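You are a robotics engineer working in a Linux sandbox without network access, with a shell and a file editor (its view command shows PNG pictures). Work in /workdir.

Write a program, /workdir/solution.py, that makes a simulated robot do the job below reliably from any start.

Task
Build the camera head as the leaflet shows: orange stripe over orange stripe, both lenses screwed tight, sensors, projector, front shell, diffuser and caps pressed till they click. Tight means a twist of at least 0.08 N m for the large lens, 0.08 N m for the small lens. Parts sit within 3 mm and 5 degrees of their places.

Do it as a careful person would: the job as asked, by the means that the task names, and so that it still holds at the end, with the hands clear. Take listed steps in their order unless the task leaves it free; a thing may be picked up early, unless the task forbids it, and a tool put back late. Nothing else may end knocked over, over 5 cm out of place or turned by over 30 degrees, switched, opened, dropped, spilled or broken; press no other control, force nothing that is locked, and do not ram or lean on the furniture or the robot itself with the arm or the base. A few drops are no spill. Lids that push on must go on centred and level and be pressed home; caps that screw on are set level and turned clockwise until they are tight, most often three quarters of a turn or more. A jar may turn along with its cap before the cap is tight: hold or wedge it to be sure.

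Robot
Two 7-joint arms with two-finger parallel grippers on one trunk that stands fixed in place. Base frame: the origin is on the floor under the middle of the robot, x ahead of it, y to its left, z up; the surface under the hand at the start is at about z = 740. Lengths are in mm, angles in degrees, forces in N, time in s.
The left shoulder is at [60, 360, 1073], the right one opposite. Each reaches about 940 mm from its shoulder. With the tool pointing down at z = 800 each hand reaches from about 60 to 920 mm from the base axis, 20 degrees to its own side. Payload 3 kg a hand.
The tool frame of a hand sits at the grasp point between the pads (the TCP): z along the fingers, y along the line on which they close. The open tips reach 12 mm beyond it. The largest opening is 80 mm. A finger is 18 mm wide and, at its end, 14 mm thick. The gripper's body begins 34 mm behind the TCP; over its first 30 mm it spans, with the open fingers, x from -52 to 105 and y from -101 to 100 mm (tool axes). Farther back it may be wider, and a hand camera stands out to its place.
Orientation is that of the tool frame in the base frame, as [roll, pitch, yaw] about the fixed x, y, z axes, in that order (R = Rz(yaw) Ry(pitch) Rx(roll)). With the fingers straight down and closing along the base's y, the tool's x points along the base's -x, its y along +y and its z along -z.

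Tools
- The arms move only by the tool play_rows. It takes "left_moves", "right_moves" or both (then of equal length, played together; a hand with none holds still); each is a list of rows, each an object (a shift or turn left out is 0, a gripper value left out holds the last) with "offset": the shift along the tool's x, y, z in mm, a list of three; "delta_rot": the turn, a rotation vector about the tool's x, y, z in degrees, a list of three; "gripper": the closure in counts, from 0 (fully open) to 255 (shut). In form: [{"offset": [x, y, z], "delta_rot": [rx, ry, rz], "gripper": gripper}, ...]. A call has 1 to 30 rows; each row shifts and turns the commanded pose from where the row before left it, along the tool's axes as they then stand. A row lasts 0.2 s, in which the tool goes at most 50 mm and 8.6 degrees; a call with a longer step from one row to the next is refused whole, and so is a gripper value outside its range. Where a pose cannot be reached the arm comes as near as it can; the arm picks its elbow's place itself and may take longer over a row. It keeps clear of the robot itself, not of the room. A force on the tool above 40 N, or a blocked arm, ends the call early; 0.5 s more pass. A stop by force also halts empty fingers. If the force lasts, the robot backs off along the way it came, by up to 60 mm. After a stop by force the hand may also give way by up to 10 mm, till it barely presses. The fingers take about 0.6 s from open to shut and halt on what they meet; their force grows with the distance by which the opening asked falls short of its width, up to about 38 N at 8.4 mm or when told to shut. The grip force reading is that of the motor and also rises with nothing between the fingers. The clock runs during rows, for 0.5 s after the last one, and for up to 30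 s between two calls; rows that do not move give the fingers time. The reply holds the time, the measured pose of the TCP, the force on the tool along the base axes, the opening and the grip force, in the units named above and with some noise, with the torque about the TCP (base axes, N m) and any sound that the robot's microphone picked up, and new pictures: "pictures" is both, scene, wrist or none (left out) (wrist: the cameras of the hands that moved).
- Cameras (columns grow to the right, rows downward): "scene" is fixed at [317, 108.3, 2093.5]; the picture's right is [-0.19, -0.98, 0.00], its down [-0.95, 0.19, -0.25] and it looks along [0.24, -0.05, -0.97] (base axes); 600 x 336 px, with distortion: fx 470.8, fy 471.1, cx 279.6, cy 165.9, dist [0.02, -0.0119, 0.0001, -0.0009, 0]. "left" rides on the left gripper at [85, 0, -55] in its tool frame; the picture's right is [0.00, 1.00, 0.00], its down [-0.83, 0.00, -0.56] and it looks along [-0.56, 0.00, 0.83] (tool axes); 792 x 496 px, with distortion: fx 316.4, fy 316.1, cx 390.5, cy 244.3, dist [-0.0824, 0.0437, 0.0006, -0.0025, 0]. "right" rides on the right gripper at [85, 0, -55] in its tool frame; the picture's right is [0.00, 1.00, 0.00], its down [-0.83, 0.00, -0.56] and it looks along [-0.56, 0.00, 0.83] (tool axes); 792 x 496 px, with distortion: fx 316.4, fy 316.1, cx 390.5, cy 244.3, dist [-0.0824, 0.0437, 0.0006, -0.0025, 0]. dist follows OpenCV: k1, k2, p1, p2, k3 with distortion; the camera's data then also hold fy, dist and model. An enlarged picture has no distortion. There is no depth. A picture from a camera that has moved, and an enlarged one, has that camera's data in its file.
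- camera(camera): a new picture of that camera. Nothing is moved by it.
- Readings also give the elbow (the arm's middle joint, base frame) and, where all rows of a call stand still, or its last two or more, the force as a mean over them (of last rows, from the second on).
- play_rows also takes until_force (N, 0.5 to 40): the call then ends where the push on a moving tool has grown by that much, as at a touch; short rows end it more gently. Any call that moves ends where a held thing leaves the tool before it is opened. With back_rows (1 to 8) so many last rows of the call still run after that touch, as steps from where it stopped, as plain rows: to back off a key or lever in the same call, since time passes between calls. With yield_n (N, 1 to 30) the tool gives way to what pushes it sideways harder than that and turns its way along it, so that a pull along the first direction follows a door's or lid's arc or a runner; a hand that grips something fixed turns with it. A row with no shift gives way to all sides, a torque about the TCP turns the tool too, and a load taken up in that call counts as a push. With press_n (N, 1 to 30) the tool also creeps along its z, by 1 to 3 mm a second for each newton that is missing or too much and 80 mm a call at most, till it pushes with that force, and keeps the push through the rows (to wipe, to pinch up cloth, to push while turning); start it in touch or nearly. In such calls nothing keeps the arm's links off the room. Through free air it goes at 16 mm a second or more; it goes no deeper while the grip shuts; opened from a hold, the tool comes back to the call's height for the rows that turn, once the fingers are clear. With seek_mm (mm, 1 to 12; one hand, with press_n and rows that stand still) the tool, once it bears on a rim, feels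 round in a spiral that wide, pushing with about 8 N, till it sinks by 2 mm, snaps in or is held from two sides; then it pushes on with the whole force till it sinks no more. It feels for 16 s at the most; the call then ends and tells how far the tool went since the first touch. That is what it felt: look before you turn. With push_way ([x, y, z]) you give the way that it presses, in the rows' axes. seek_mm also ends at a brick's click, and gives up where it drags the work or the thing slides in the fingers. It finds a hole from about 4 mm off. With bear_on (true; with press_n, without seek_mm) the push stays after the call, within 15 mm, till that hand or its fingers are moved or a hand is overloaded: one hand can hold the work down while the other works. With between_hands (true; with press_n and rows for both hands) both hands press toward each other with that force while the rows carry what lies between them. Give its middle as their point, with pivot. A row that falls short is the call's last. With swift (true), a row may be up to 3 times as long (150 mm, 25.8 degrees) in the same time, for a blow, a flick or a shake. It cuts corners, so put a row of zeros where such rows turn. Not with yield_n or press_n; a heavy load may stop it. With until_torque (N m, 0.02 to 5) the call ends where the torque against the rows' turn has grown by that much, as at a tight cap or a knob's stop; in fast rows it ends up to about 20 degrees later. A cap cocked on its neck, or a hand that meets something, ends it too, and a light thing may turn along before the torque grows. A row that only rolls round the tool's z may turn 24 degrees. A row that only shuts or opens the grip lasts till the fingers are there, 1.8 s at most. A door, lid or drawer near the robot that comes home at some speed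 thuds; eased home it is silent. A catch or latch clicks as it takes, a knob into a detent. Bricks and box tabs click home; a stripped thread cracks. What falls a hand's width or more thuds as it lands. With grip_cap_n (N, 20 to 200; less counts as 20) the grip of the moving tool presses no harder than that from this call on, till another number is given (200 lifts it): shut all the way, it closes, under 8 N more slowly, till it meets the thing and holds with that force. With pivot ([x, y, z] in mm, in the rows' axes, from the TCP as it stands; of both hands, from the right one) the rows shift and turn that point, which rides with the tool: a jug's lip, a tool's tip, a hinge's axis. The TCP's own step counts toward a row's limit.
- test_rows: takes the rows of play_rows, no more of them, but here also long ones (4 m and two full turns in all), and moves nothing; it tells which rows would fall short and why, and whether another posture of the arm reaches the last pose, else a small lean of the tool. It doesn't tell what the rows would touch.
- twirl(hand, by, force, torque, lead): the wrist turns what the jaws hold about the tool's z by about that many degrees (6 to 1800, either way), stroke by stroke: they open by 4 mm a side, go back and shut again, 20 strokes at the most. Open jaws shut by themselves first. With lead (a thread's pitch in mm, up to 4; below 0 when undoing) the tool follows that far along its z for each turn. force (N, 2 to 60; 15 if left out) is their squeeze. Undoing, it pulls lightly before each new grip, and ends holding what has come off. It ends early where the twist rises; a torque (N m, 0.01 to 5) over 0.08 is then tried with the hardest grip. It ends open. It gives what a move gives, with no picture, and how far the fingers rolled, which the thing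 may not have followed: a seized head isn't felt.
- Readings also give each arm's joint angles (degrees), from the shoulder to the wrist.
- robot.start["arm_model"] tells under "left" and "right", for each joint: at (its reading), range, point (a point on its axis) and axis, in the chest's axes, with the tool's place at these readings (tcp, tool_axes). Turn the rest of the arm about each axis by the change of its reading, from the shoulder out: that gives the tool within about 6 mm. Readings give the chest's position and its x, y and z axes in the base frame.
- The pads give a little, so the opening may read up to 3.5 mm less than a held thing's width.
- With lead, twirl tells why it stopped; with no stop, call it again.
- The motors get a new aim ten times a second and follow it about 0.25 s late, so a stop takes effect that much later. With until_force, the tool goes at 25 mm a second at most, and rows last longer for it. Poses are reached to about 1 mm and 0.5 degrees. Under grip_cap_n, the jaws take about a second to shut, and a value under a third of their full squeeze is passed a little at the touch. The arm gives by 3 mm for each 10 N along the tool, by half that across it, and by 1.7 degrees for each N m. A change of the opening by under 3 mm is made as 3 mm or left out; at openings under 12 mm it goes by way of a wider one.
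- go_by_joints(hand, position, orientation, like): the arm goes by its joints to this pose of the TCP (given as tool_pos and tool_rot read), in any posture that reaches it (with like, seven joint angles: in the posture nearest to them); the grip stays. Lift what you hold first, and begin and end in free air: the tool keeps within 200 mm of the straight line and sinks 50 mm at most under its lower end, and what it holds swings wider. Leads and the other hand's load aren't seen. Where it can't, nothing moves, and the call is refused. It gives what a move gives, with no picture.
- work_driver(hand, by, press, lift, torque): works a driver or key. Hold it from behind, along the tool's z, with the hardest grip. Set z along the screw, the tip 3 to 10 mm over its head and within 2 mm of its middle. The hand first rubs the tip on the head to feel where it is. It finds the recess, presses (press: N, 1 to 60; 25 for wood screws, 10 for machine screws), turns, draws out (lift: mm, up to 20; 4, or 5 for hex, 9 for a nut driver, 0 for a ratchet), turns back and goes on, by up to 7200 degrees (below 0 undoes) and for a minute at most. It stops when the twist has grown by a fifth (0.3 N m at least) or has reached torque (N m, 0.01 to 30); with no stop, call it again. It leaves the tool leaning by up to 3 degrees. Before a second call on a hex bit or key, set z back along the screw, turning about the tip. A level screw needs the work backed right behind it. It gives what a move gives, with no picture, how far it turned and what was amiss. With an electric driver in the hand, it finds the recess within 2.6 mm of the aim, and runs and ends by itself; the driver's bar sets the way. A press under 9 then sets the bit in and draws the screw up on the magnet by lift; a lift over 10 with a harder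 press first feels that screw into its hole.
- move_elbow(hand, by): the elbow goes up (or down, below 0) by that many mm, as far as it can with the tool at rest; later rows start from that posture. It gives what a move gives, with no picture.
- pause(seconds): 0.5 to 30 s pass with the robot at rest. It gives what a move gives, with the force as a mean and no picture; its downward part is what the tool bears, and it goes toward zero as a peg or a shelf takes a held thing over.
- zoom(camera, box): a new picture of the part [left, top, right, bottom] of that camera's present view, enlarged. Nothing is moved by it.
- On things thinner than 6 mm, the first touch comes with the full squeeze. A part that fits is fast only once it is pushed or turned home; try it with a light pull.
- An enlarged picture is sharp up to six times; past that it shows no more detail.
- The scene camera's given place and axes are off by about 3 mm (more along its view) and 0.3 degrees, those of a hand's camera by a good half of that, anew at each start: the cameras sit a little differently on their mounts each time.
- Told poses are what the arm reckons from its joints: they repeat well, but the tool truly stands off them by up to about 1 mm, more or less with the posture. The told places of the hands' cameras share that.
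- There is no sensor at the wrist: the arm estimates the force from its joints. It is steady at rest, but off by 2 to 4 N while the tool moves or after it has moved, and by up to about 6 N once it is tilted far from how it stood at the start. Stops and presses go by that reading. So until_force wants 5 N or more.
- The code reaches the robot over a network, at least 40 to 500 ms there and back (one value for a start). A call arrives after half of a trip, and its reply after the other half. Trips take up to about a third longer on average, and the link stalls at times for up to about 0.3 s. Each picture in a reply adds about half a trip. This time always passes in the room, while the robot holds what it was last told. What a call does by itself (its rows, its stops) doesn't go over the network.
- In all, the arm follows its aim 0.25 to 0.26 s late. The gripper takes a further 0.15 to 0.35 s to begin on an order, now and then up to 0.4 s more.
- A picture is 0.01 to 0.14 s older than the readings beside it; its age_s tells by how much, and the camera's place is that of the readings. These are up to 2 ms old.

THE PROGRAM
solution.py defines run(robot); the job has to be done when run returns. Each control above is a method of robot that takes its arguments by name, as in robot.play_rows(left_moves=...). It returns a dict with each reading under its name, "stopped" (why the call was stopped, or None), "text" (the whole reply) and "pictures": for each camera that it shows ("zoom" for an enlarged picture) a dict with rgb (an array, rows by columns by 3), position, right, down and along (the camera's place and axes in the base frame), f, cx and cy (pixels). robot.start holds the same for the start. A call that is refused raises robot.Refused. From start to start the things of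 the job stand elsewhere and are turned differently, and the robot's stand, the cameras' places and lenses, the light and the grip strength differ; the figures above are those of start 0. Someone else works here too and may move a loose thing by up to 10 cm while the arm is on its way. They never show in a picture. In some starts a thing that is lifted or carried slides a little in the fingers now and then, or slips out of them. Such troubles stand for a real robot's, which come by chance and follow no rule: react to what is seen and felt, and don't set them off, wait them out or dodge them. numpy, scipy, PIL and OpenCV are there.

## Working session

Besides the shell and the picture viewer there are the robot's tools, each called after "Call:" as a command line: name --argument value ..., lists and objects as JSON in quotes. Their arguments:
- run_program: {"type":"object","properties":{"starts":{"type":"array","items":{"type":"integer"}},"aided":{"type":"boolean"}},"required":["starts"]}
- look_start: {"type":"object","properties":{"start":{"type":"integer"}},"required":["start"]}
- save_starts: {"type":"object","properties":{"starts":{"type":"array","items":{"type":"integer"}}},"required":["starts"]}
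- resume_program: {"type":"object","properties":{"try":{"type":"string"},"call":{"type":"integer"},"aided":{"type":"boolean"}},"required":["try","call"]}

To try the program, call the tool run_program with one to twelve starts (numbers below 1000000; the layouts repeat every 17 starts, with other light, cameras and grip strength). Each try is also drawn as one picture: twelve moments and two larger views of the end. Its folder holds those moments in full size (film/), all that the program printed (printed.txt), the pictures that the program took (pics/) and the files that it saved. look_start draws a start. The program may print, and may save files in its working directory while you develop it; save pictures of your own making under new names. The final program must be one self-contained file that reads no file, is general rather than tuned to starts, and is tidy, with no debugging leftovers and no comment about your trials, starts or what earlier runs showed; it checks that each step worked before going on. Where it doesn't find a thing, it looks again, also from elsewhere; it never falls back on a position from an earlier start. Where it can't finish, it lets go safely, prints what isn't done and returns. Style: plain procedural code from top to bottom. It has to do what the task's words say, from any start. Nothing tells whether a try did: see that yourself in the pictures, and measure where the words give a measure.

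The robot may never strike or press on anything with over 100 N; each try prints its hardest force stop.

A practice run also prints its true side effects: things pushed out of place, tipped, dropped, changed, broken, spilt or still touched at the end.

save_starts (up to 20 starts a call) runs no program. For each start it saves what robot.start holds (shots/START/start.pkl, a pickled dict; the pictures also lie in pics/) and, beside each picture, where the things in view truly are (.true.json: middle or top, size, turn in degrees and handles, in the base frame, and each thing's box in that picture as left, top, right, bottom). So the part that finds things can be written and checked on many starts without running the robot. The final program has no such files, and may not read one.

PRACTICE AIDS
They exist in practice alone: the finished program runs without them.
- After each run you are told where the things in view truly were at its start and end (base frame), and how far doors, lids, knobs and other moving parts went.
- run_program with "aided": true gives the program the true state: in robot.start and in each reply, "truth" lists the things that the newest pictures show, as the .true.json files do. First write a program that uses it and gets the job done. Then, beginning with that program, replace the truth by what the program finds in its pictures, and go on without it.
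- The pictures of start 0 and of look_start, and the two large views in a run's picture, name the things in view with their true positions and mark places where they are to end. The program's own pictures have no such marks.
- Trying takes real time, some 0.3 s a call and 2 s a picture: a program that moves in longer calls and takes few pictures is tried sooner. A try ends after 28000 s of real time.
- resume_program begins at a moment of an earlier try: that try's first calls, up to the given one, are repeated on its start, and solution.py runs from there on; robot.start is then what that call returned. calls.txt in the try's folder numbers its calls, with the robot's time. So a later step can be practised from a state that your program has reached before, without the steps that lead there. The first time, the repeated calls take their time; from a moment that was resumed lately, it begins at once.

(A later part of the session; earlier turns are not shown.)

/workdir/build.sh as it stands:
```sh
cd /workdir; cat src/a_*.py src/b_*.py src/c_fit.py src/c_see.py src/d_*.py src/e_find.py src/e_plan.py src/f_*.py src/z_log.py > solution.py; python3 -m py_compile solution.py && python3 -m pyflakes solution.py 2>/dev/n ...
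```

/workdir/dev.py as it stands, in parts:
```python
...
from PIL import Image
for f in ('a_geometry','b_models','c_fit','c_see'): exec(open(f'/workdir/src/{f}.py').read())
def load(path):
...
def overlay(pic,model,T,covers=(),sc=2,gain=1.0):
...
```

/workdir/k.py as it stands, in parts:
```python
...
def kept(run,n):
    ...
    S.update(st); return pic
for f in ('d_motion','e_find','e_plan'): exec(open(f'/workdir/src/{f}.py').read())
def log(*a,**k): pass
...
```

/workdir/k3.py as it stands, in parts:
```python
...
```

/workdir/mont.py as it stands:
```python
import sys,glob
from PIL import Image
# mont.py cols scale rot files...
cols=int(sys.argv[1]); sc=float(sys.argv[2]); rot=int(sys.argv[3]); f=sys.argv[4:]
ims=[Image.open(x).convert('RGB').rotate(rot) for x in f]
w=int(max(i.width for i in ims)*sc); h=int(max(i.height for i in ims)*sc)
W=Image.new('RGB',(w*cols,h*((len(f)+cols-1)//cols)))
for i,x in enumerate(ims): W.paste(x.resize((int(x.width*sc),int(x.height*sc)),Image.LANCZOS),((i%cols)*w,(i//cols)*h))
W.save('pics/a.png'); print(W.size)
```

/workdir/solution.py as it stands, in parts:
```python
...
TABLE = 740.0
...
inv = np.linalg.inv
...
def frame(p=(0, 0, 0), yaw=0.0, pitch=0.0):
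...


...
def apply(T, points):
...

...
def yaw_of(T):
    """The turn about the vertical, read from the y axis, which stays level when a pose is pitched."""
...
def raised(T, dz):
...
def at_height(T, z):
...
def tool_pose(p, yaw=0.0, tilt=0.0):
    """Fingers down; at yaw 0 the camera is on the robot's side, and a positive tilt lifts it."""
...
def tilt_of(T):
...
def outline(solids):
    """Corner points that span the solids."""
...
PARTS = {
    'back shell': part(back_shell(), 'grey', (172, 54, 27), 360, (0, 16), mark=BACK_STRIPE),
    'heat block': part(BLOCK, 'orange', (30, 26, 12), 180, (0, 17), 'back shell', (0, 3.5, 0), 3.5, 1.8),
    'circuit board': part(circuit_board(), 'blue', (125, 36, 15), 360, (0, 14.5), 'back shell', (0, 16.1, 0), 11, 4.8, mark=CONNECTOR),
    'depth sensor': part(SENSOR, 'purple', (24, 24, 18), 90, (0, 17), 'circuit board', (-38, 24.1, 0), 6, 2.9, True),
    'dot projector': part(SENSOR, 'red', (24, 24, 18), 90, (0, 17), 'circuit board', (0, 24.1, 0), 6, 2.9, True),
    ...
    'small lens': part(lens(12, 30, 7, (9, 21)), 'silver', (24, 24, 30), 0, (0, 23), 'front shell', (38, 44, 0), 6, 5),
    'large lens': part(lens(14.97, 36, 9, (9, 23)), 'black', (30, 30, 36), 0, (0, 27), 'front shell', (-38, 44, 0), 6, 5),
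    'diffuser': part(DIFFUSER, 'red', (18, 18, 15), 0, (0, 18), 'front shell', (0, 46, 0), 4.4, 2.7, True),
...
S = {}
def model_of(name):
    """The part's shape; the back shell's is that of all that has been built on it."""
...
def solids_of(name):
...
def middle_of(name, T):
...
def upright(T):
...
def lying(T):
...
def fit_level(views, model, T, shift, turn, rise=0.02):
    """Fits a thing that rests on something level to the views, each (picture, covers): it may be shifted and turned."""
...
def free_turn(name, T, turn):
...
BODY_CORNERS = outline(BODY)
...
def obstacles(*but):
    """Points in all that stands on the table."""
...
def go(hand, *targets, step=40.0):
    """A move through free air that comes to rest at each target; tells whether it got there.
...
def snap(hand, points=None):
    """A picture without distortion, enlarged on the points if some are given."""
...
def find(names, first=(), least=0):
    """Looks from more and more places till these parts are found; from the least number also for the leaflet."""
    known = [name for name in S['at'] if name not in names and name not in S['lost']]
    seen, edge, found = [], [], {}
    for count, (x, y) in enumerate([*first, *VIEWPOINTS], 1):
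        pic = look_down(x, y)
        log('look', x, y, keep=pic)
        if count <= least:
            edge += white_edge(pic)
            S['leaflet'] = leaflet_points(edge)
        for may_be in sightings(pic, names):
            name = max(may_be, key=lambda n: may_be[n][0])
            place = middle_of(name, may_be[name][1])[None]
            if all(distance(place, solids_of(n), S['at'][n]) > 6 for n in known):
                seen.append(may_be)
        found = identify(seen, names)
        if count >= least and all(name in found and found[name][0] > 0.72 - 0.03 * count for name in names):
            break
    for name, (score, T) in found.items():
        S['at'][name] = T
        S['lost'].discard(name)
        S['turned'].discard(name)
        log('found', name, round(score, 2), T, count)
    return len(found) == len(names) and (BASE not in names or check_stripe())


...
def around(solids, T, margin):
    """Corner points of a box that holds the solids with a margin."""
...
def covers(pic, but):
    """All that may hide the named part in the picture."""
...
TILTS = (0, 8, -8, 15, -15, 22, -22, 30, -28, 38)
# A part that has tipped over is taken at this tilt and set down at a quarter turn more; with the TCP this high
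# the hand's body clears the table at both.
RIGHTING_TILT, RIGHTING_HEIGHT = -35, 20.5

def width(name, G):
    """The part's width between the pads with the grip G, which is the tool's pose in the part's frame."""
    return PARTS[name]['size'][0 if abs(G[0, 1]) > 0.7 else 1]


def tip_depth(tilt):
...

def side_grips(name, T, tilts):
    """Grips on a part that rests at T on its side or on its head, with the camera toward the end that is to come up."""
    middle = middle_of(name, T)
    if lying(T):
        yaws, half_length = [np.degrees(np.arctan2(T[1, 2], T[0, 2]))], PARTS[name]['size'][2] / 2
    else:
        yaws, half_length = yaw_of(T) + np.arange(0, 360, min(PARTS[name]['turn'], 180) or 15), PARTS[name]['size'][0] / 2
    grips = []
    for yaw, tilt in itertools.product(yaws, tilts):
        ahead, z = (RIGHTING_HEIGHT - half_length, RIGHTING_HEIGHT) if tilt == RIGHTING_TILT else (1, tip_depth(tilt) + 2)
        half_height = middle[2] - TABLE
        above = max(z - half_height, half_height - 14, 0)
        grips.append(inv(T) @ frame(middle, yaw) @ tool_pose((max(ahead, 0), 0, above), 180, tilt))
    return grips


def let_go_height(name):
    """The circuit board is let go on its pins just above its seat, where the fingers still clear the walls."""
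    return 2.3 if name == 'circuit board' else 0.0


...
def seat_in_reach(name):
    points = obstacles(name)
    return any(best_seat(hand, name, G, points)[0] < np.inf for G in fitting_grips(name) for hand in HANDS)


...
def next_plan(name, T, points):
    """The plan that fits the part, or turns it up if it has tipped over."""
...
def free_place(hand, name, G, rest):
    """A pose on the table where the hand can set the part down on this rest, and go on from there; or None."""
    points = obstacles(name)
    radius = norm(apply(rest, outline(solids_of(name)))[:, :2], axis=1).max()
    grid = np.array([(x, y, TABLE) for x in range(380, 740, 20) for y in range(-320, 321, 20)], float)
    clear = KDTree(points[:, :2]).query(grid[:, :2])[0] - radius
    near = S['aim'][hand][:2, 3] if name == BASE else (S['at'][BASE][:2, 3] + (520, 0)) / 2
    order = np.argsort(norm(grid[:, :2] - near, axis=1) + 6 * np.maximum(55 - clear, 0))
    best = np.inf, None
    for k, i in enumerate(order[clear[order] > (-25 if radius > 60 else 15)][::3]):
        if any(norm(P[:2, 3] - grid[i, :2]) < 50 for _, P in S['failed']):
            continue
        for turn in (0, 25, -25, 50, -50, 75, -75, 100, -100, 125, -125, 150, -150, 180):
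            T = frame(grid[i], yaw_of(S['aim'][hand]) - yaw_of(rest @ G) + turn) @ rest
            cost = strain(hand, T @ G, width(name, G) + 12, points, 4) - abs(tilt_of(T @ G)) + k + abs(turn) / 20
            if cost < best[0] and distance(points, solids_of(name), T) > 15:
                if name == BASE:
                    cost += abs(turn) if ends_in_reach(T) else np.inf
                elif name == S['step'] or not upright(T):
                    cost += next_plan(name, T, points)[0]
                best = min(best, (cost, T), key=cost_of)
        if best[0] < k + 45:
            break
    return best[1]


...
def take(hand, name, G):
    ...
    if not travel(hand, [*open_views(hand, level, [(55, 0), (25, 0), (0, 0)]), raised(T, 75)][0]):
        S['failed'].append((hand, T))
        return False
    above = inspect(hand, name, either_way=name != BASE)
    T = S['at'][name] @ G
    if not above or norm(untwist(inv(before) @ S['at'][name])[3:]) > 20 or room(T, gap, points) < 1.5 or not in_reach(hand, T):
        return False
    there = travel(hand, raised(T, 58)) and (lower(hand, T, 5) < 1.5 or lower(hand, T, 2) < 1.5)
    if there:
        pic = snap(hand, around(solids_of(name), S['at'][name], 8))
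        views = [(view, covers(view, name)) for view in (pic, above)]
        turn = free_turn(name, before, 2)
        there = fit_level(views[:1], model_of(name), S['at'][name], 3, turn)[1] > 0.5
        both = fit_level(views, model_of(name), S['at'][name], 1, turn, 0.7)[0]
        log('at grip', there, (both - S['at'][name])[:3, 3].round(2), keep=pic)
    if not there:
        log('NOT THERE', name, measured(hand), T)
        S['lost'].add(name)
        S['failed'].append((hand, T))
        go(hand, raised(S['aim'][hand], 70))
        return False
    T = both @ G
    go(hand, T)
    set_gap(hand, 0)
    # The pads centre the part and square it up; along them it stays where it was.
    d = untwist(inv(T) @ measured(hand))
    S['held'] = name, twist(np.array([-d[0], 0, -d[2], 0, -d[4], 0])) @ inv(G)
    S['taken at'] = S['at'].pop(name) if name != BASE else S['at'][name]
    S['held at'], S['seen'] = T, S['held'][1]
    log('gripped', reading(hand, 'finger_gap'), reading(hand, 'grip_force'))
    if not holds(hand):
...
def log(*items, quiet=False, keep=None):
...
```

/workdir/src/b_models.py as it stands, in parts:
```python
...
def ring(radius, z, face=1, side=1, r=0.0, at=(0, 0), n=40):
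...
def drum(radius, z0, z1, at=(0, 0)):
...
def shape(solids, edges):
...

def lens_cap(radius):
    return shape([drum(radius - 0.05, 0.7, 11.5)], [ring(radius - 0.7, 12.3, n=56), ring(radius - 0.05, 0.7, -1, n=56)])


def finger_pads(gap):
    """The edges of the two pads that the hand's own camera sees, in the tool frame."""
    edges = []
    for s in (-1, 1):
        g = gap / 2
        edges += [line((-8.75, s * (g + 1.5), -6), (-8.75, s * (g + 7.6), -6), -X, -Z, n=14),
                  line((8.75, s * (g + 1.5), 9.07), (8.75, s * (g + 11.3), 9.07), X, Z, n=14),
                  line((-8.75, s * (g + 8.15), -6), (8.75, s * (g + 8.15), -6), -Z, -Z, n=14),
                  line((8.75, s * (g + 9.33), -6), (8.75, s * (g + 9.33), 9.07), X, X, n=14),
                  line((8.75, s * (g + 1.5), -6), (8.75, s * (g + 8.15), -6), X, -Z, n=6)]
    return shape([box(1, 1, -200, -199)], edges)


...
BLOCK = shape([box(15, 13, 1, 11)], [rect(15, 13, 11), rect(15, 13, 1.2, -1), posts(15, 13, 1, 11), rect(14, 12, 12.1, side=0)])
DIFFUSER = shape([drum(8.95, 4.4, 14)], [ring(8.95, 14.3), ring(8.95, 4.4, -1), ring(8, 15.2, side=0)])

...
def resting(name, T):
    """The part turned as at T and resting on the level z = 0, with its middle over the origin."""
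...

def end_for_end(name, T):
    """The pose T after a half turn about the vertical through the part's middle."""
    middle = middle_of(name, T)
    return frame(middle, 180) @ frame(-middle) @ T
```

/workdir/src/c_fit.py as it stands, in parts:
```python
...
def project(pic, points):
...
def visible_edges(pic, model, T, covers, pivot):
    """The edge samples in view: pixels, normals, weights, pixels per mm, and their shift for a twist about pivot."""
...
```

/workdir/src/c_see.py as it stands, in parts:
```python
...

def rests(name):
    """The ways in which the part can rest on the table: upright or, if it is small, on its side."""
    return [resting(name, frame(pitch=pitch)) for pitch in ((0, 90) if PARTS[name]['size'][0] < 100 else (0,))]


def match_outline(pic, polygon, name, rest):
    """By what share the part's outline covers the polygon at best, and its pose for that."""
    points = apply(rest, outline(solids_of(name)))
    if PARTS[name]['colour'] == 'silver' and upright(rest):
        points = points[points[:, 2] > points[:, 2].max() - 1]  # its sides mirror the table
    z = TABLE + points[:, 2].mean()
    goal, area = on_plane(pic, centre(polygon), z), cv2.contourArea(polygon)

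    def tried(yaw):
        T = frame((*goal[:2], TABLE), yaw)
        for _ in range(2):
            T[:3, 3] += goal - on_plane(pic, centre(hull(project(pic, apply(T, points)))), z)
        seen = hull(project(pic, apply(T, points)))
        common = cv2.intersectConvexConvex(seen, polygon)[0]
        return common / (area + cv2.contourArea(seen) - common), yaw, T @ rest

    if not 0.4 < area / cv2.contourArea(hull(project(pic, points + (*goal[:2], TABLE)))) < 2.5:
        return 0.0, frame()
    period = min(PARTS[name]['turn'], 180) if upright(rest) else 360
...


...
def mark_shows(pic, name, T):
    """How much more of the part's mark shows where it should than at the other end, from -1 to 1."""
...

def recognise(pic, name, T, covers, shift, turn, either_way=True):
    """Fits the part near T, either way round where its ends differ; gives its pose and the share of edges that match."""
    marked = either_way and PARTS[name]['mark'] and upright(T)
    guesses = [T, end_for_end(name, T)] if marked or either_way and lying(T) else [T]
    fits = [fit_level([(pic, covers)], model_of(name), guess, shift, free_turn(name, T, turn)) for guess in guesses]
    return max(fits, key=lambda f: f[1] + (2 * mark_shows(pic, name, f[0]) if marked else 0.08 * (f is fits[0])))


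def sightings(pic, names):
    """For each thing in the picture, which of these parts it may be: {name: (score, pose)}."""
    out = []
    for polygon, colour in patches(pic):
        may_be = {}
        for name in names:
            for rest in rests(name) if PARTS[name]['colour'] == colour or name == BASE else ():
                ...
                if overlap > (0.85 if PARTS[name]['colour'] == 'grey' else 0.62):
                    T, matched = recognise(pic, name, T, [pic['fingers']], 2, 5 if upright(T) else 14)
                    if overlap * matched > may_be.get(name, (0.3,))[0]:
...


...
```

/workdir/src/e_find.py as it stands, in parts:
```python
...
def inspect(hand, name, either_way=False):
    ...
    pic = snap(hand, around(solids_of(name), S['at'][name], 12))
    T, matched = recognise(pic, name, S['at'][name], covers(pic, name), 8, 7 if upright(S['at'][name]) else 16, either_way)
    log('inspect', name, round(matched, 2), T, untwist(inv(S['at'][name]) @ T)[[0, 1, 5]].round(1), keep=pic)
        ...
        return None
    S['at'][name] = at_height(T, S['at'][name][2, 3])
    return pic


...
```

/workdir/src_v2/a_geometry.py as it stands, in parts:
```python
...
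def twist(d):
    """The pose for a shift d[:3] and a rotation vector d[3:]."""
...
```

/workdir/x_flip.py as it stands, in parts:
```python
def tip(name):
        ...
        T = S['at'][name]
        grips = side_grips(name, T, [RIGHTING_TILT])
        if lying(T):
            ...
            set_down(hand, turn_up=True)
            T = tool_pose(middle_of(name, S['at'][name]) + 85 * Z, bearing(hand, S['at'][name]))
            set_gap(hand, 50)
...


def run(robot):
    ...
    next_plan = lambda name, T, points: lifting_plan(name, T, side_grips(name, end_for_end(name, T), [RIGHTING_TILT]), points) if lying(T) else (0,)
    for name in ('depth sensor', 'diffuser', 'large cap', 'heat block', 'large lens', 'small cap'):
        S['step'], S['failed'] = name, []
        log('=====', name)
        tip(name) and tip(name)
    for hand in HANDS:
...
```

View /workdir/pics/a.png

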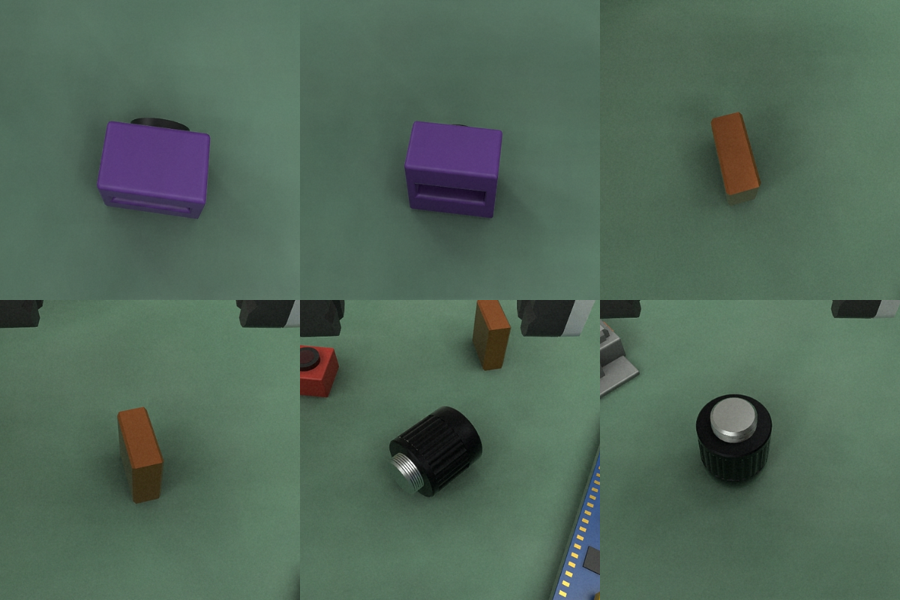

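```bash
cd /workdir && cat > ed.py <<'E'
def sub(p,a,b):
    p='/workdir/src/'+p+'.py'; s=open(p).read(); assert s.count(a)>=1,(p,a); open(p,'w').write(s.replace(a,b))
def cut(p,a,b,new):
    p='/workdir/src/'+p+'.py'; s=open(p).read(); i=s.index(a); j=s.index(b,i) if b else len(s); open(p,'w').write(s[:i]+new+s[j:])
E
python3 - <<'E'
from ed import *
cut('e_plan',"# A part that has tipped over","def width","\n\n")
cut('e_plan',"def side_grips(","def let_go_height",'''def lowest_tcp(tilt):
    """The least height over the table at which the tips and the hand's body clear it."""
    return max(tip_depth(tilt) + 2, 4.2 - apply(tool_pose((0, 0, 0), 0, tilt), BODY_CORNERS)[:, 2].min())


def side_grips(name, T, tilts=None):
    """Grips on a part that rests at T on its side or on its head, with the camera toward the end that is to come up.

    Without tilts they are those for turning it up: the hand leans so that it can lean a quarter turn the other way."""
    middle = middle_of(name, T)
    half_height = middle[2] - apply(T, outline(solids_of(name)))[:, 2].min()
    if lying(T):
        yaws, half_length = [np.degrees(np.arctan2(T[1, 2], T[0, 2]))], PARTS[name]['size'][2] / 2
    else:
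        yaws, half_length = yaw_of(T) + np.arange(0, 360, min(PARTS[name]['turn'], 180) or 15), PARTS[name]['size'][0] / 2
    grips = []
    for yaw, tilt in itertools.product(yaws, tilts or [-35 if 'lens' in name else -32]):
        ahead = 1 if tilts else np.clip(lowest_tcp(tilt + 90) - half_length, 0, 0.4 * half_length)
        above = max(lowest_tcp(tilt) - half_height, half_height - 14, 0)
        grips.append(inv(T) @ frame(middle, yaw) @ tool_pose((ahead, 0, above), 180, tilt))
    return grips


''')
sub('e_plan',"side_grips(name, T, [RIGHTING_TILT])","side_grips(name, T)")
sub('e_plan',"""    points = obstacles(name)
    radius =""","""    points, rest = obstacles(name), raised(rest, max(lowest_tcp(tilt_of(rest @ G)) - 1.9 - (rest @ G)[2, 3], 0))
    radius =""")
sub('e_plan',"width(name, G) + 12, points, 4) - abs","width(name, G) + 12, points, 2) - abs")
sub('e_plan',"""                    cost += next_plan(name, T, points)[0]
""","""                    cost += min(next_plan(name, T, points)[0], 200)
""")
sub('e_plan',"        if best[0] < k + 45:","        if best[0] < k + (45 if upright(rest) else 100):")
sub('f_task',"            S['at'][name] = T\n            S['set down']","            S['at'][name] = T if T is S['taken at'] else at_height(T, TABLE + rest[2, 3])\n            S['set down']")
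cut('f_task',"    if there:\n        pic = snap","    if not there:",'''    if there and abs(tilt_of(T)) < 31:  # beyond that the camera looks too flat along the table
        pic = snap(hand, around(solids_of(name), S['at'][name], 8))
        views = [(view, covers(view, name)) for view in (pic, above)]
        turn = free_turn(name, before, 2)
        there = fit_level(views[:1], model_of(name), S['at'][name], 3, turn)[1] > 0.45
        both = fit_level(views, model_of(name), S['at'][name], 1, turn, 0.7)[0]
        log('at grip', there, (both - S['at'][name])[:3, 3].round(2), keep=pic)
        T = both @ G
''')
sub('f_task',"    T = both @ G\n    go(hand, T)","    go(hand, T)")
sub('b_models',"(9, 23))","(9, 32))")
s=open('x_flip.py').read().replace(", [RIGHTING_TILT]","").replace("('depth sensor', 'diffuser', 'large cap', 'heat block', 'large lens', 'small cap')","('depth sensor', 'diffuser', 'large cap', 'first bumper', 'small lens')").replace("tip(name) and tip(name)","tip(name) and name != 'first bumper' and tip(name)").replace("            T = tool_pose(middle_of","            if name in S['lost']: return False\n            T = tool_pose(middle_of")
open('x_flip.py','w').write(s)
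E
sh build.sh; cat x_flip.py >> solution.py; python3 k3.py "large lens" 026_start3:54 026_start3:55 026_start3:56
```

```text
026_start3:54 [0.68, 0.64]
026_start3:55 [0.63, 0.6]
026_start3:56 [0.72, 0.65]
```

Call:
run_program --starts '[3]'

```text
start 3: the program ran to its end; ended at 316 s after 186 calls; force stops 0; side effects: none; picture: runs/027_start3/film.png
truly, at the start (base frame, mm): camera back shell middle [541.0, -86.0, 753.0], turned -12.0 degrees; copper heat block middle [734.0, -70.0, 746.0], turned 154.0 degrees; circuit board middle [561.0, 58.0, 747.0], turned 130.0 degrees; end bumper middle [505.0, -221.0, 762.0], turned 72.0 degrees; end bumper middle [528.0, 181.0, 762.0], turned 59.0 degrees; depth sensor middle [685.0, -8.0, 749.0], turned -178.0 degrees; dot projector middle [698.0, 161.0, 749.0], turned -119.0 degrees; colour sensor middle [754.0, 239.0, 749.0], turned -20.0 degrees; camera front shell middle [505.0, -356.0, 758.0], turned -63.0 degrees; large lens middle [582.0, -211.0, 758.0], turned -102.0 degrees; large lens cap middle [744.0, -220.0, 746.0], turned -57.0 degrees; small lens middle [683.0, -297.0, 755.0], turned -107.0 degrees; small lens cap middle [812.0, -336.0, 746.0], turned 171.0 degrees; projector diffuser middle [743.0, -277.0, 747.0], turned 78.0 degrees
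truly, at the end (base frame, mm): camera back shell middle [541.0, -86.0, 753.0], turned -12.0 degrees; copper heat block middle [734.0, -70.0, 746.0], turned 154.0 degrees; circuit board middle [561.0, 58.0, 747.0], turned 130.0 degrees; end bumper middle [505.0, -221.0, 762.0], turned 72.0 degrees; end bumper middle [700.0, 40.0, 748.0], turned -32.0 degrees; depth sensor middle [461.0, 39.0, 749.0], turned -178.0 degrees; dot projector middle [698.0, 161.0, 749.0], turned -119.0 degrees; colour sensor middle [754.0, 239.0, 749.0], turned -20.0 degrees; camera front shell middle [505.0, -356.0, 758.0], turned -63.0 degrees; large lens middle [582.0, -211.0, 758.0], turned -102.0 degrees; large lens cap middle [420.0, -161.0, 758.0], turned 35.0 degrees; small lens middle [724.0, -382.0, 752.0], turned -153.0 degrees; small lens cap middle [812.0, -336.0, 746.0], turned 171.0 degrees; projector diffuser middle [433.0, -38.0, 749.0], turned 30.0 degrees; leaflet middle [918.0, -81.0, 873.0], turned -85.0 degrees
```

```bash
cd /workdir && sed -n '/=====/,$p' runs/027_start3/log.txt | cut -c1-150 | grep -vE "at grip True|gripped|wide #|in hand" | head -80
```

```text
46 ===== depth sensor
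46 tip depth sensor 45.93191203162099 right
50 inspect depth sensor 0.99 (685.1 -7.8 740.0 y2.4) [1.2 0.7 -0.5] #12
61 set down depth sensor (452.4 44.9 756.8 y-122.8 lean90)
83 PIC depth sensor (452.4 44.9 752.0 y-122.8 lean90) #15
85 PIC depth sensor (452.4 44.9 752.0 y-122.8 lean90) #16
85 tip depth sensor 74.43490555650939 right
90 inspect depth sensor 1.0 (452.4 44.9 752.0 y-122.8 lean90) [0 0 0] #17
100 set down depth sensor (460.0 40.0 768.2 y-177.7)
107 SLID depth sensor [7.6 0 12.3 0 5.5 0] False
120 PIC depth sensor (460.0 40.0 758.0 y-177.7) #20
122 PIC depth sensor (460.0 40.0 758.0 y-177.7) #21
122 ===== diffuser
122 tip diffuser 36.5996589380039 right
127 inspect diffuser 0.95 (742.5 -276.7 740.0 y0.0) [0.9 0.4 0] #22
135 SLID diffuser [3.2 -0.1 -2 0.1 -3.2 0] True
137 set down diffuser (405.3 -25.3 766.1 y135.1 lean90)
157 PIC diffuser (405.3 -25.3 749.0 y135.1 lean90) #25
159 PIC diffuser (405.3 -25.3 749.0 y135.1 lean90) #26
159 tip diffuser inf left
159 ===== large cap
159 tip large cap 45.45969265139519 right
165 inspect large cap 0.96 (743.8 -219.8 740.0 y0.0) [0.7 0.6 0] #27
174 SLID large cap [1.8 0 -0.6 0 0 0] True
175 set down large cap (423.4 -164.9 758.0 y125.0 lean90)
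181 SLID large cap [-0.9 0 3.4 0 -0.4 0] False
195 PIC large cap (423.4 -164.9 758.0 y125.0 lean90) #30
196 PIC large cap (423.4 -164.9 758.0 y125.0 lean90) #31
196 tip large cap 58.094306088305544 right
202 inspect large cap 0.97 (416.3 -155.1 758.0 y-54.8 lean90) [-0.3 0.1 0] #32
202 tip large cap 70.30512560703818 right
210 inspect large cap 0.97 (424.0 -166.1 758.0 y125.2 lean90) [0 0 0] #33
210 tip large cap inf left
210 ===== first bumper
210 tip first bumper 40.807138842422965 left
220 inspect first bumper 0.98 (527.6 180.5 740.0 y59.0) [0.6 -0.3 0] #34
230 set down first bumper (711.4 58.8 758.9 y58.9 lean90)
251 PIC first bumper (711.4 58.8 748.0 y58.9 lean90) #37
253 PIC first bumper (711.4 58.8 748.0 y58.9 lean90) #38
253 ===== small lens
253 tip small lens 60.67936613130662 right
263 inspect small lens 0.74 (682.8 -297.2 740.0 y0.0) [-0.6 -0.5 0] #39
271 DROPPED small lens 0.0 (681.6 -301.4 761.2 y75.1 lean145) (681.5 -301.8 761.2 y75.0 lean145)
274 tip small lens 58.08323199353104 right
278 inspect small lens 0.13 (681.7 -296.4 740.0 y0.0) [0.2 5.2 0] #40
278 tip small lens 55.09623879828618 right
281 inspect small lens 0.1 (683.0 -302.9 740.0 y0.0) [1.5 -1.3 0] #41
```

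```bash
cd /workdir && cat > k4.py <<'E'
# k4.py run name:n ... fitted overlays, cropped round the part
import sys
argv=sys.argv; sys.argv=['x']; __name__='lib'
exec(open('/workdir/k.py').read())
ims=[]
for a in argv[2:]:
    name,n=a.split(':'); pic=kept(argv[1],n); T=S['at'][name]
    fits=[fit_level([(pic,covers(pic,name))],model_of(name),G@frame((dx,dy,0)),12,free_turn(name,T,16)) for G in (T,end_for_end(name,T)) for dx,dy in ((0,0),(0,20),(0,-20))]
    print(a,[round(float(m),2) for _,m in fits]); T2,m=max(fits,key=lambda f:f[1])
    im=overlay(pic,model_of(name),T2,covers(pic,name),sc=2,gain=1.5); uv=project(pic,apply(T2,outline(solids_of(name))))*2
    c=(uv.max(0)+uv.min(0))/2; h=int(np.ptp(uv,axis=0).max()*.62)
    ims.append(cv2.resize(cv2.getRectSubPix(im,(2*h,2*h),tuple(c)),(330,330),interpolation=cv2.INTER_AREA)[::-1,::-1])
while len(ims)%4: ims.append(ims[0]*0)
Image.fromarray(np.vstack([np.hstack(ims[i:i+4]) for i in range(0,len(ims),4)])).save('pics/a.png')
E
python3 k4.py 027_start3 "depth sensor:20" "diffuser:25" "diffuser:26" "large cap:31" "large cap:32" "large cap:33" "first bumper:37" "first bumper:38"
```

```text
depth sensor:20 [0.88, 0.45, 0.28, 0.88, 0.28, 0.45]
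diffuser:25 [0.16, 0.11, 0.12, 0.17, 0.2, 0.23]
diffuser:26 [0.25, 0.16, 0.27, 0.19, 0.24, 0.24]
large cap:31 [0.91, 0.53, 0.47, 0.87, 0.71, 0.53]
large cap:32 [0.81, 0.68, 0.4, 0.97, 0.66, 0.44]
large cap:33 [0.78, 0.52, 0.5, 0.97, 0.53, 0.46]
first bumper:37 [0.98, 0.61, 0.55, 0.92, 0.57, 0.6]
first bumper:38 [1.0, 0.45, 0.56, 1.0, 0.56, 0.47]
```

View /workdir/pics/a.png

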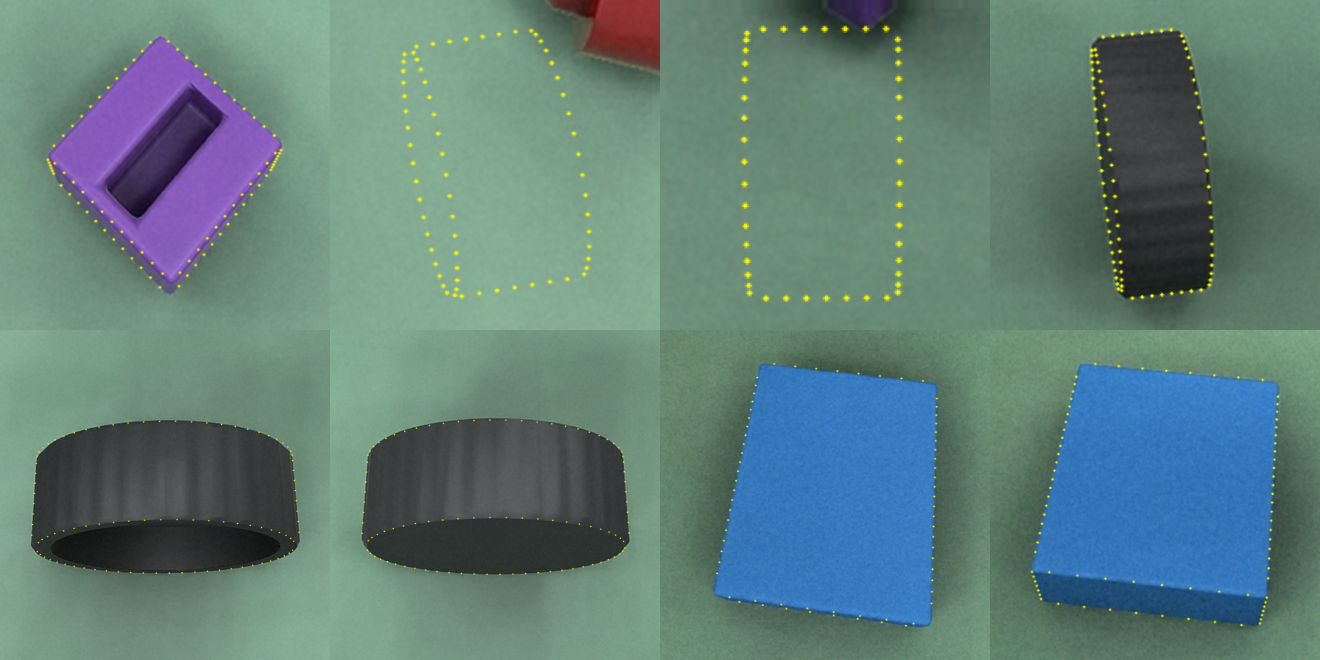

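```bash
cd /workdir && python3 - <<'E'
from ed import *
cut('b_models',"def lens_cap(","def finger_pads",'''def lens_cap(radius):
    edges = [ring(radius - 0.7, 12.3, n=48), ring(radius - 0.05, 11.6, n=24), ring(radius - 0.05, 0.7, -1, n=24),
             ring(radius - 0.7, 0, -1, n=48), ring(radius - 2.7, 0, -1, -1, n=56)]
    return shape([drum(radius - 0.05, 0.7, 11.6)], edges)


''')
sub('b_models',"DIFFUSER = shape([drum(8.95, 4.4, 14)], [ring(8.95, 14.3), ring(8.95, 4.4, -1), ring(8, 15.2, side=0)])",
"DIFFUSER = shape([drum(8.95, 4.4, 14), drum(5.9, 0, 4.4)],\n                 [ring(8.95, 14.3), ring(8.95, 4.4, -1), ring(8, 15.2, side=0), ring(5.9, 0, -1, r=0.5, n=30)])")
cut('b_models',"def end_for_end(",None,'''def reversed_pose(name, T):
    """The pose with the same outline as T: end for end for a long part, top for bottom for a round or square one."""
    middle = middle_of(name, frame())
    return T @ twist(np.r_[middle, 180 * (Z if PARTS[name]['turn'] > 90 else X)]) @ frame(-middle)
''')
cut('c_see',"def rests(","def match_outline",'''def rests(name):
    """The ways in which the part can rest on the table: upright or, if it is small, on one of its sides."""
    yaws = () if PARTS[name]['size'][0] > 100 else (0, 90) if PARTS[name]['turn'] > 90 else (0,)
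    return [frame()] + [resting(name, frame(pitch=90) @ frame(yaw=yaw)) for yaw in yaws]


''')
cut('c_see',"def recognise(","def sightings",'''def recognise(pic, name, T, covers, shift, turn, either_way=True):
    """Fits the part near T, with either_way also reversed; gives its pose and the share of edges that match."""
    guesses = [T, reversed_pose(name, T)] if either_way else [T]
    fits = [fit_level([(pic, covers)], model_of(name), guess, shift, free_turn(name, T, turn)) for guess in guesses]
    if len(fits) == 1:
        return fits[0]
    if PARTS[name]['mark'] and upright(T):
        return max(fits, key=lambda f: f[1] + 2 * mark_shows(pic, name, f[0]))
    # Of two poses that fit, the one that accounts for more edges is the right one.
    merit = [matched * visible_edges(pic, model_of(name), P, covers, P)[2].sum() ** 0.4 for P, matched in fits]
    return fits[int(merit[1] > 1.07 * merit[0])]


''')
sub('c_see',"recognise(pic, name, T, [pic['fingers']], 2, 5 if upright(T) else 14)","recognise(pic, name, T, [pic['fingers']], 2, 14 if lying(T) else 5, lying(T) or PARTS[name]['mark'])")
sub('e_find',"7 if upright(S['at'][name]) else 16, either_way)","16 if lying(S['at'][name]) else 7, either_way)")
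sub('e_find',"    S['at'][name] = at_height(T, S['at'][name][2, 3])\n","    S['at'][name] = raised(T, (middle_of(name, S['at'][name]) - middle_of(name, T))[2])\n")
sub('e_plan',"        ahead = 1 if tilts else np.clip(lowest_tcp(tilt + 90) - half_length, 0, 0.4 * half_length)\n","        ahead = 0 if tilts or not lying(T) else np.clip(lowest_tcp(tilt + 90) - half_length, 0, 0.4 * half_length)\n")
for f in ('k3.py','k4.py'):
    s=open(f).read().replace('end_for_end','reversed_pose'); open(f,'w').write(s)
s=open('k4.py').read().replace("((0,0),(0,20),(0,-20))","((0,0),(0,20),(0,-20),(0,35),(0,-35))").replace("G@frame((dx,dy,0))","frame(T[:3,1]*dy)@G"); open('k4.py','w').write(s)
E
cat > k5.py <<'E'
# k5.py run name:n ...: does recognise(either_way) keep / flip from both starts?
import sys
argv=sys.argv; sys.argv=['x']; __name__='lib'
exec(open('/workdir/k.py').read())
for a in argv[1:]:
    run,name,n=a.split(':'); pic=kept(run,n); T=S['at'][name]; cov=covers(pic,name); o=[]
    fits=[fit_level([(pic,cov)],model_of(name),G,8,free_turn(name,T,10)) for G in (T,reversed_pose(name,T))]
    mer=[m*visible_edges(pic,model_of(name),P,cov,P)[2].sum()**.4 for P,m in fits]
    print(a,'zz %.0f'%T[2,2],[round(float(m),2) for _,m in fits],'merit other/first %.2f'%(mer[1]/mer[0]))
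E
python3 k5.py 027_start3:{"depth sensor:"{12,15,16,17,20,21},"large cap:"{27,30,31,32,33},"diffuser:22","small lens:39","first bumper:"{37,38}} 026_start3:{"large lens:"{50,54,55,56,60,61},"small cap:62","heat block:"{40,48}} 025_start129:"small lens:"{7,9,13,4,5}; python3 k4.py 027_start3 diffuser:25 diffuser:26 "large cap:32" "large cap:27"
```

```text
027_start3:depth sensor:12 zz 1 [0.99, 0.79] merit other/first 0.58
027_start3:depth sensor:15 zz 0 [0.9, 0.86] merit other/first 1.07
027_start3:depth sensor:16 zz 0 [0.97, 0.74] merit other/first 0.83
027_start3:depth sensor:17 zz 0 [1.0, 0.63] merit other/first 0.77
027_start3:depth sensor:20 zz -1 [0.9, 0.38] merit other/first 0.56
027_start3:depth sensor:21 zz -1 [0.99, 0.46] merit other/first 0.60
027_start3:large cap:27 zz 1 [0.76, 0.52] merit other/first 0.84
027_start3:large cap:30 zz -0 [0.76, 0.87] merit other/first 1.26
027_start3:large cap:31 zz -0 [0.76, 0.81] merit other/first 1.23
027_start3:large cap:32 zz -0 [0.81, 0.76] merit other/first 0.81
027_start3:large cap:33 zz 0 [0.62, 0.86] merit other/first 1.20
027_start3:diffuser:22 zz 1 [0.95, 0.64] merit other/first 0.64
027_start3:small lens:39 zz 1 [0.74, 0.54] merit other/first 0.71
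027_start3:first bumper:37 zz 0 [0.98, 0.67] merit other/first 0.76
027_start3:first bumper:38 zz 0 [1.0, 0.78] merit other/first 0.86
026_start3:large lens:50 zz 1 [0.82, 0.52] merit other/first 0.61
026_start3:large lens:54 zz -0 [0.68, 0.62] merit other/first 1.00
026_start3:large lens:55 zz -0 [0.62, 0.59] merit other/first 1.05
026_start3:large lens:56 zz -0 [0.72, 0.65] merit other/first 0.98
026_start3:large lens:60 zz -1 [0.9, 0.39] merit other/first 0.45
026_start3:large lens:61 zz -1 [0.71, 0.52] merit other/first 0.74
026_start3:small cap:62 zz 1 [0.81, 0.6] merit other/first 0.87
026_start3:heat block:40 zz 1 [0.97, 0.97] merit other/first 1.00
026_start3:heat block:48 zz -0 [0.73, 0.73] merit other/first 1.00
025_start129:small lens:7 zz 1 [0.43, 0.84] merit other/first 1.95
025_start129:small lens:9 zz 1 [0.61, 0.88] merit other/first 1.36
025_start129:small lens:13 zz 1 [0.47, 0.83] merit other/first 1.78
025_start129:small lens:4 zz 0 [0.78, 0.64] merit other/first 0.74
025_start129:small lens:5 zz 0 [0.84, 0.58] merit other/first 0.63
diffuser:25 [0.18, 0.14, 0.14, 0.11, 0.22, 0.14, 0.1, 0.22, 0.15, 0.15]
diffuser:26 [0.26, 0.14, 0.21, 0.14, 0.21, 0.12, 0.11, 0.14, 0.14, 0.21]
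large cap:32 [0.81, 0.57, 0.5, 0.5, 0.35, 0.76, 0.62, 0.43, 0.53, 0.35]
large cap:27 [0.76, 0.16, 0.2, 0.2, 0.15, 0.52, 0.16, 0.19, 0.17, 0.2]
```

View /workdir/pics/a.png

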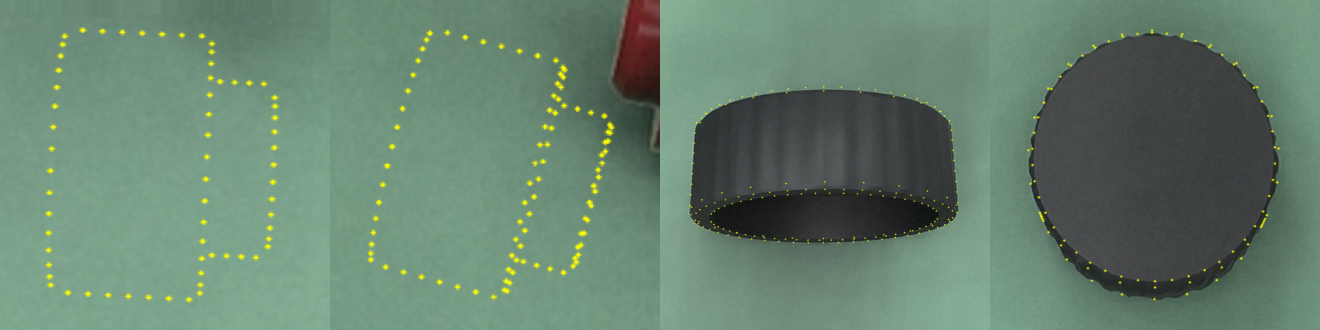

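```bash
cd /workdir && python3 - <<'E'
from ed import *
cut('b_models',"def lens_cap(","def finger_pads",'''def lens_cap(radius):
    return shape([drum(radius - 0.05, 0.7, 11.5)],
                 [ring(radius - 0.7, 12.3, n=56), ring(radius - 0.3, 0.3, -1, n=56), ring(radius - 2.7, 0, -1, -1, n=56)])


''')
s=open('k4.py').read().replace("T=S['at'][name]\n","T=S['at'][name]\n    if name=='diffuser': T=frame(np.r_[433,-38,749]-middle_of(name,T))@T\n"); open('k4.py','w').write(s)
E
python3 k5.py 027_start3:"large cap:"{27,30,31,32,33} 026_start3:"small cap:62"; python3 k4.py 027_start3 diffuser:25 diffuser:26; cp pics/a.png /tmp/a1.png;  python3 k4.py 026_start3 "large lens:"{55,56,50,61}; cp pics/a.png /tmp/a2.png; python3 mont.py 1 1 0 /tmp/a1.png /tmp/a2.png
```

```text
027_start3:large cap:27 zz 1 [0.93, 0.44] merit other/first 0.54
027_start3:large cap:30 zz -0 [0.94, 1.0] merit other/first 1.20
027_start3:large cap:31 zz -0 [0.93, 0.88] merit other/first 1.13
027_start3:large cap:32 zz -0 [0.85, 0.96] merit other/first 0.94
027_start3:large cap:33 zz 0 [0.69, 0.97] merit other/first 1.18
026_start3:small cap:62 zz 1 [1.0, 0.55] merit other/first 0.65
diffuser:25 [0.37, 0.41, 0.2, 0.13, 0.23, 0.52, 0.38, 0.28, 0.29, 0.2]
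diffuser:26 [0.49, 0.2, 0.22, 0.21, 0.19, 0.65, 0.32, 0.17, 0.43, 0.24]
large lens:55 [0.65, 0.44, 0.44, 0.31, 0.5, 0.61, 0.44, 0.53, 0.36, 0.38]
large lens:56 [0.73, 0.35, 0.56, 0.31, 0.56, 0.66, 0.49, 0.49, 0.22, 0.54]
large lens:50 [0.82, 0.22, 0.41, 0.18, 0.17, 0.52, 0.15, 0.51, 0.2, 0.16]
large lens:61 [0.71, 0.19, 0.45, 0.18, 0.22, 0.46, 0.18, 0.19, 0.2, 0.25]
(1320, 660)
```

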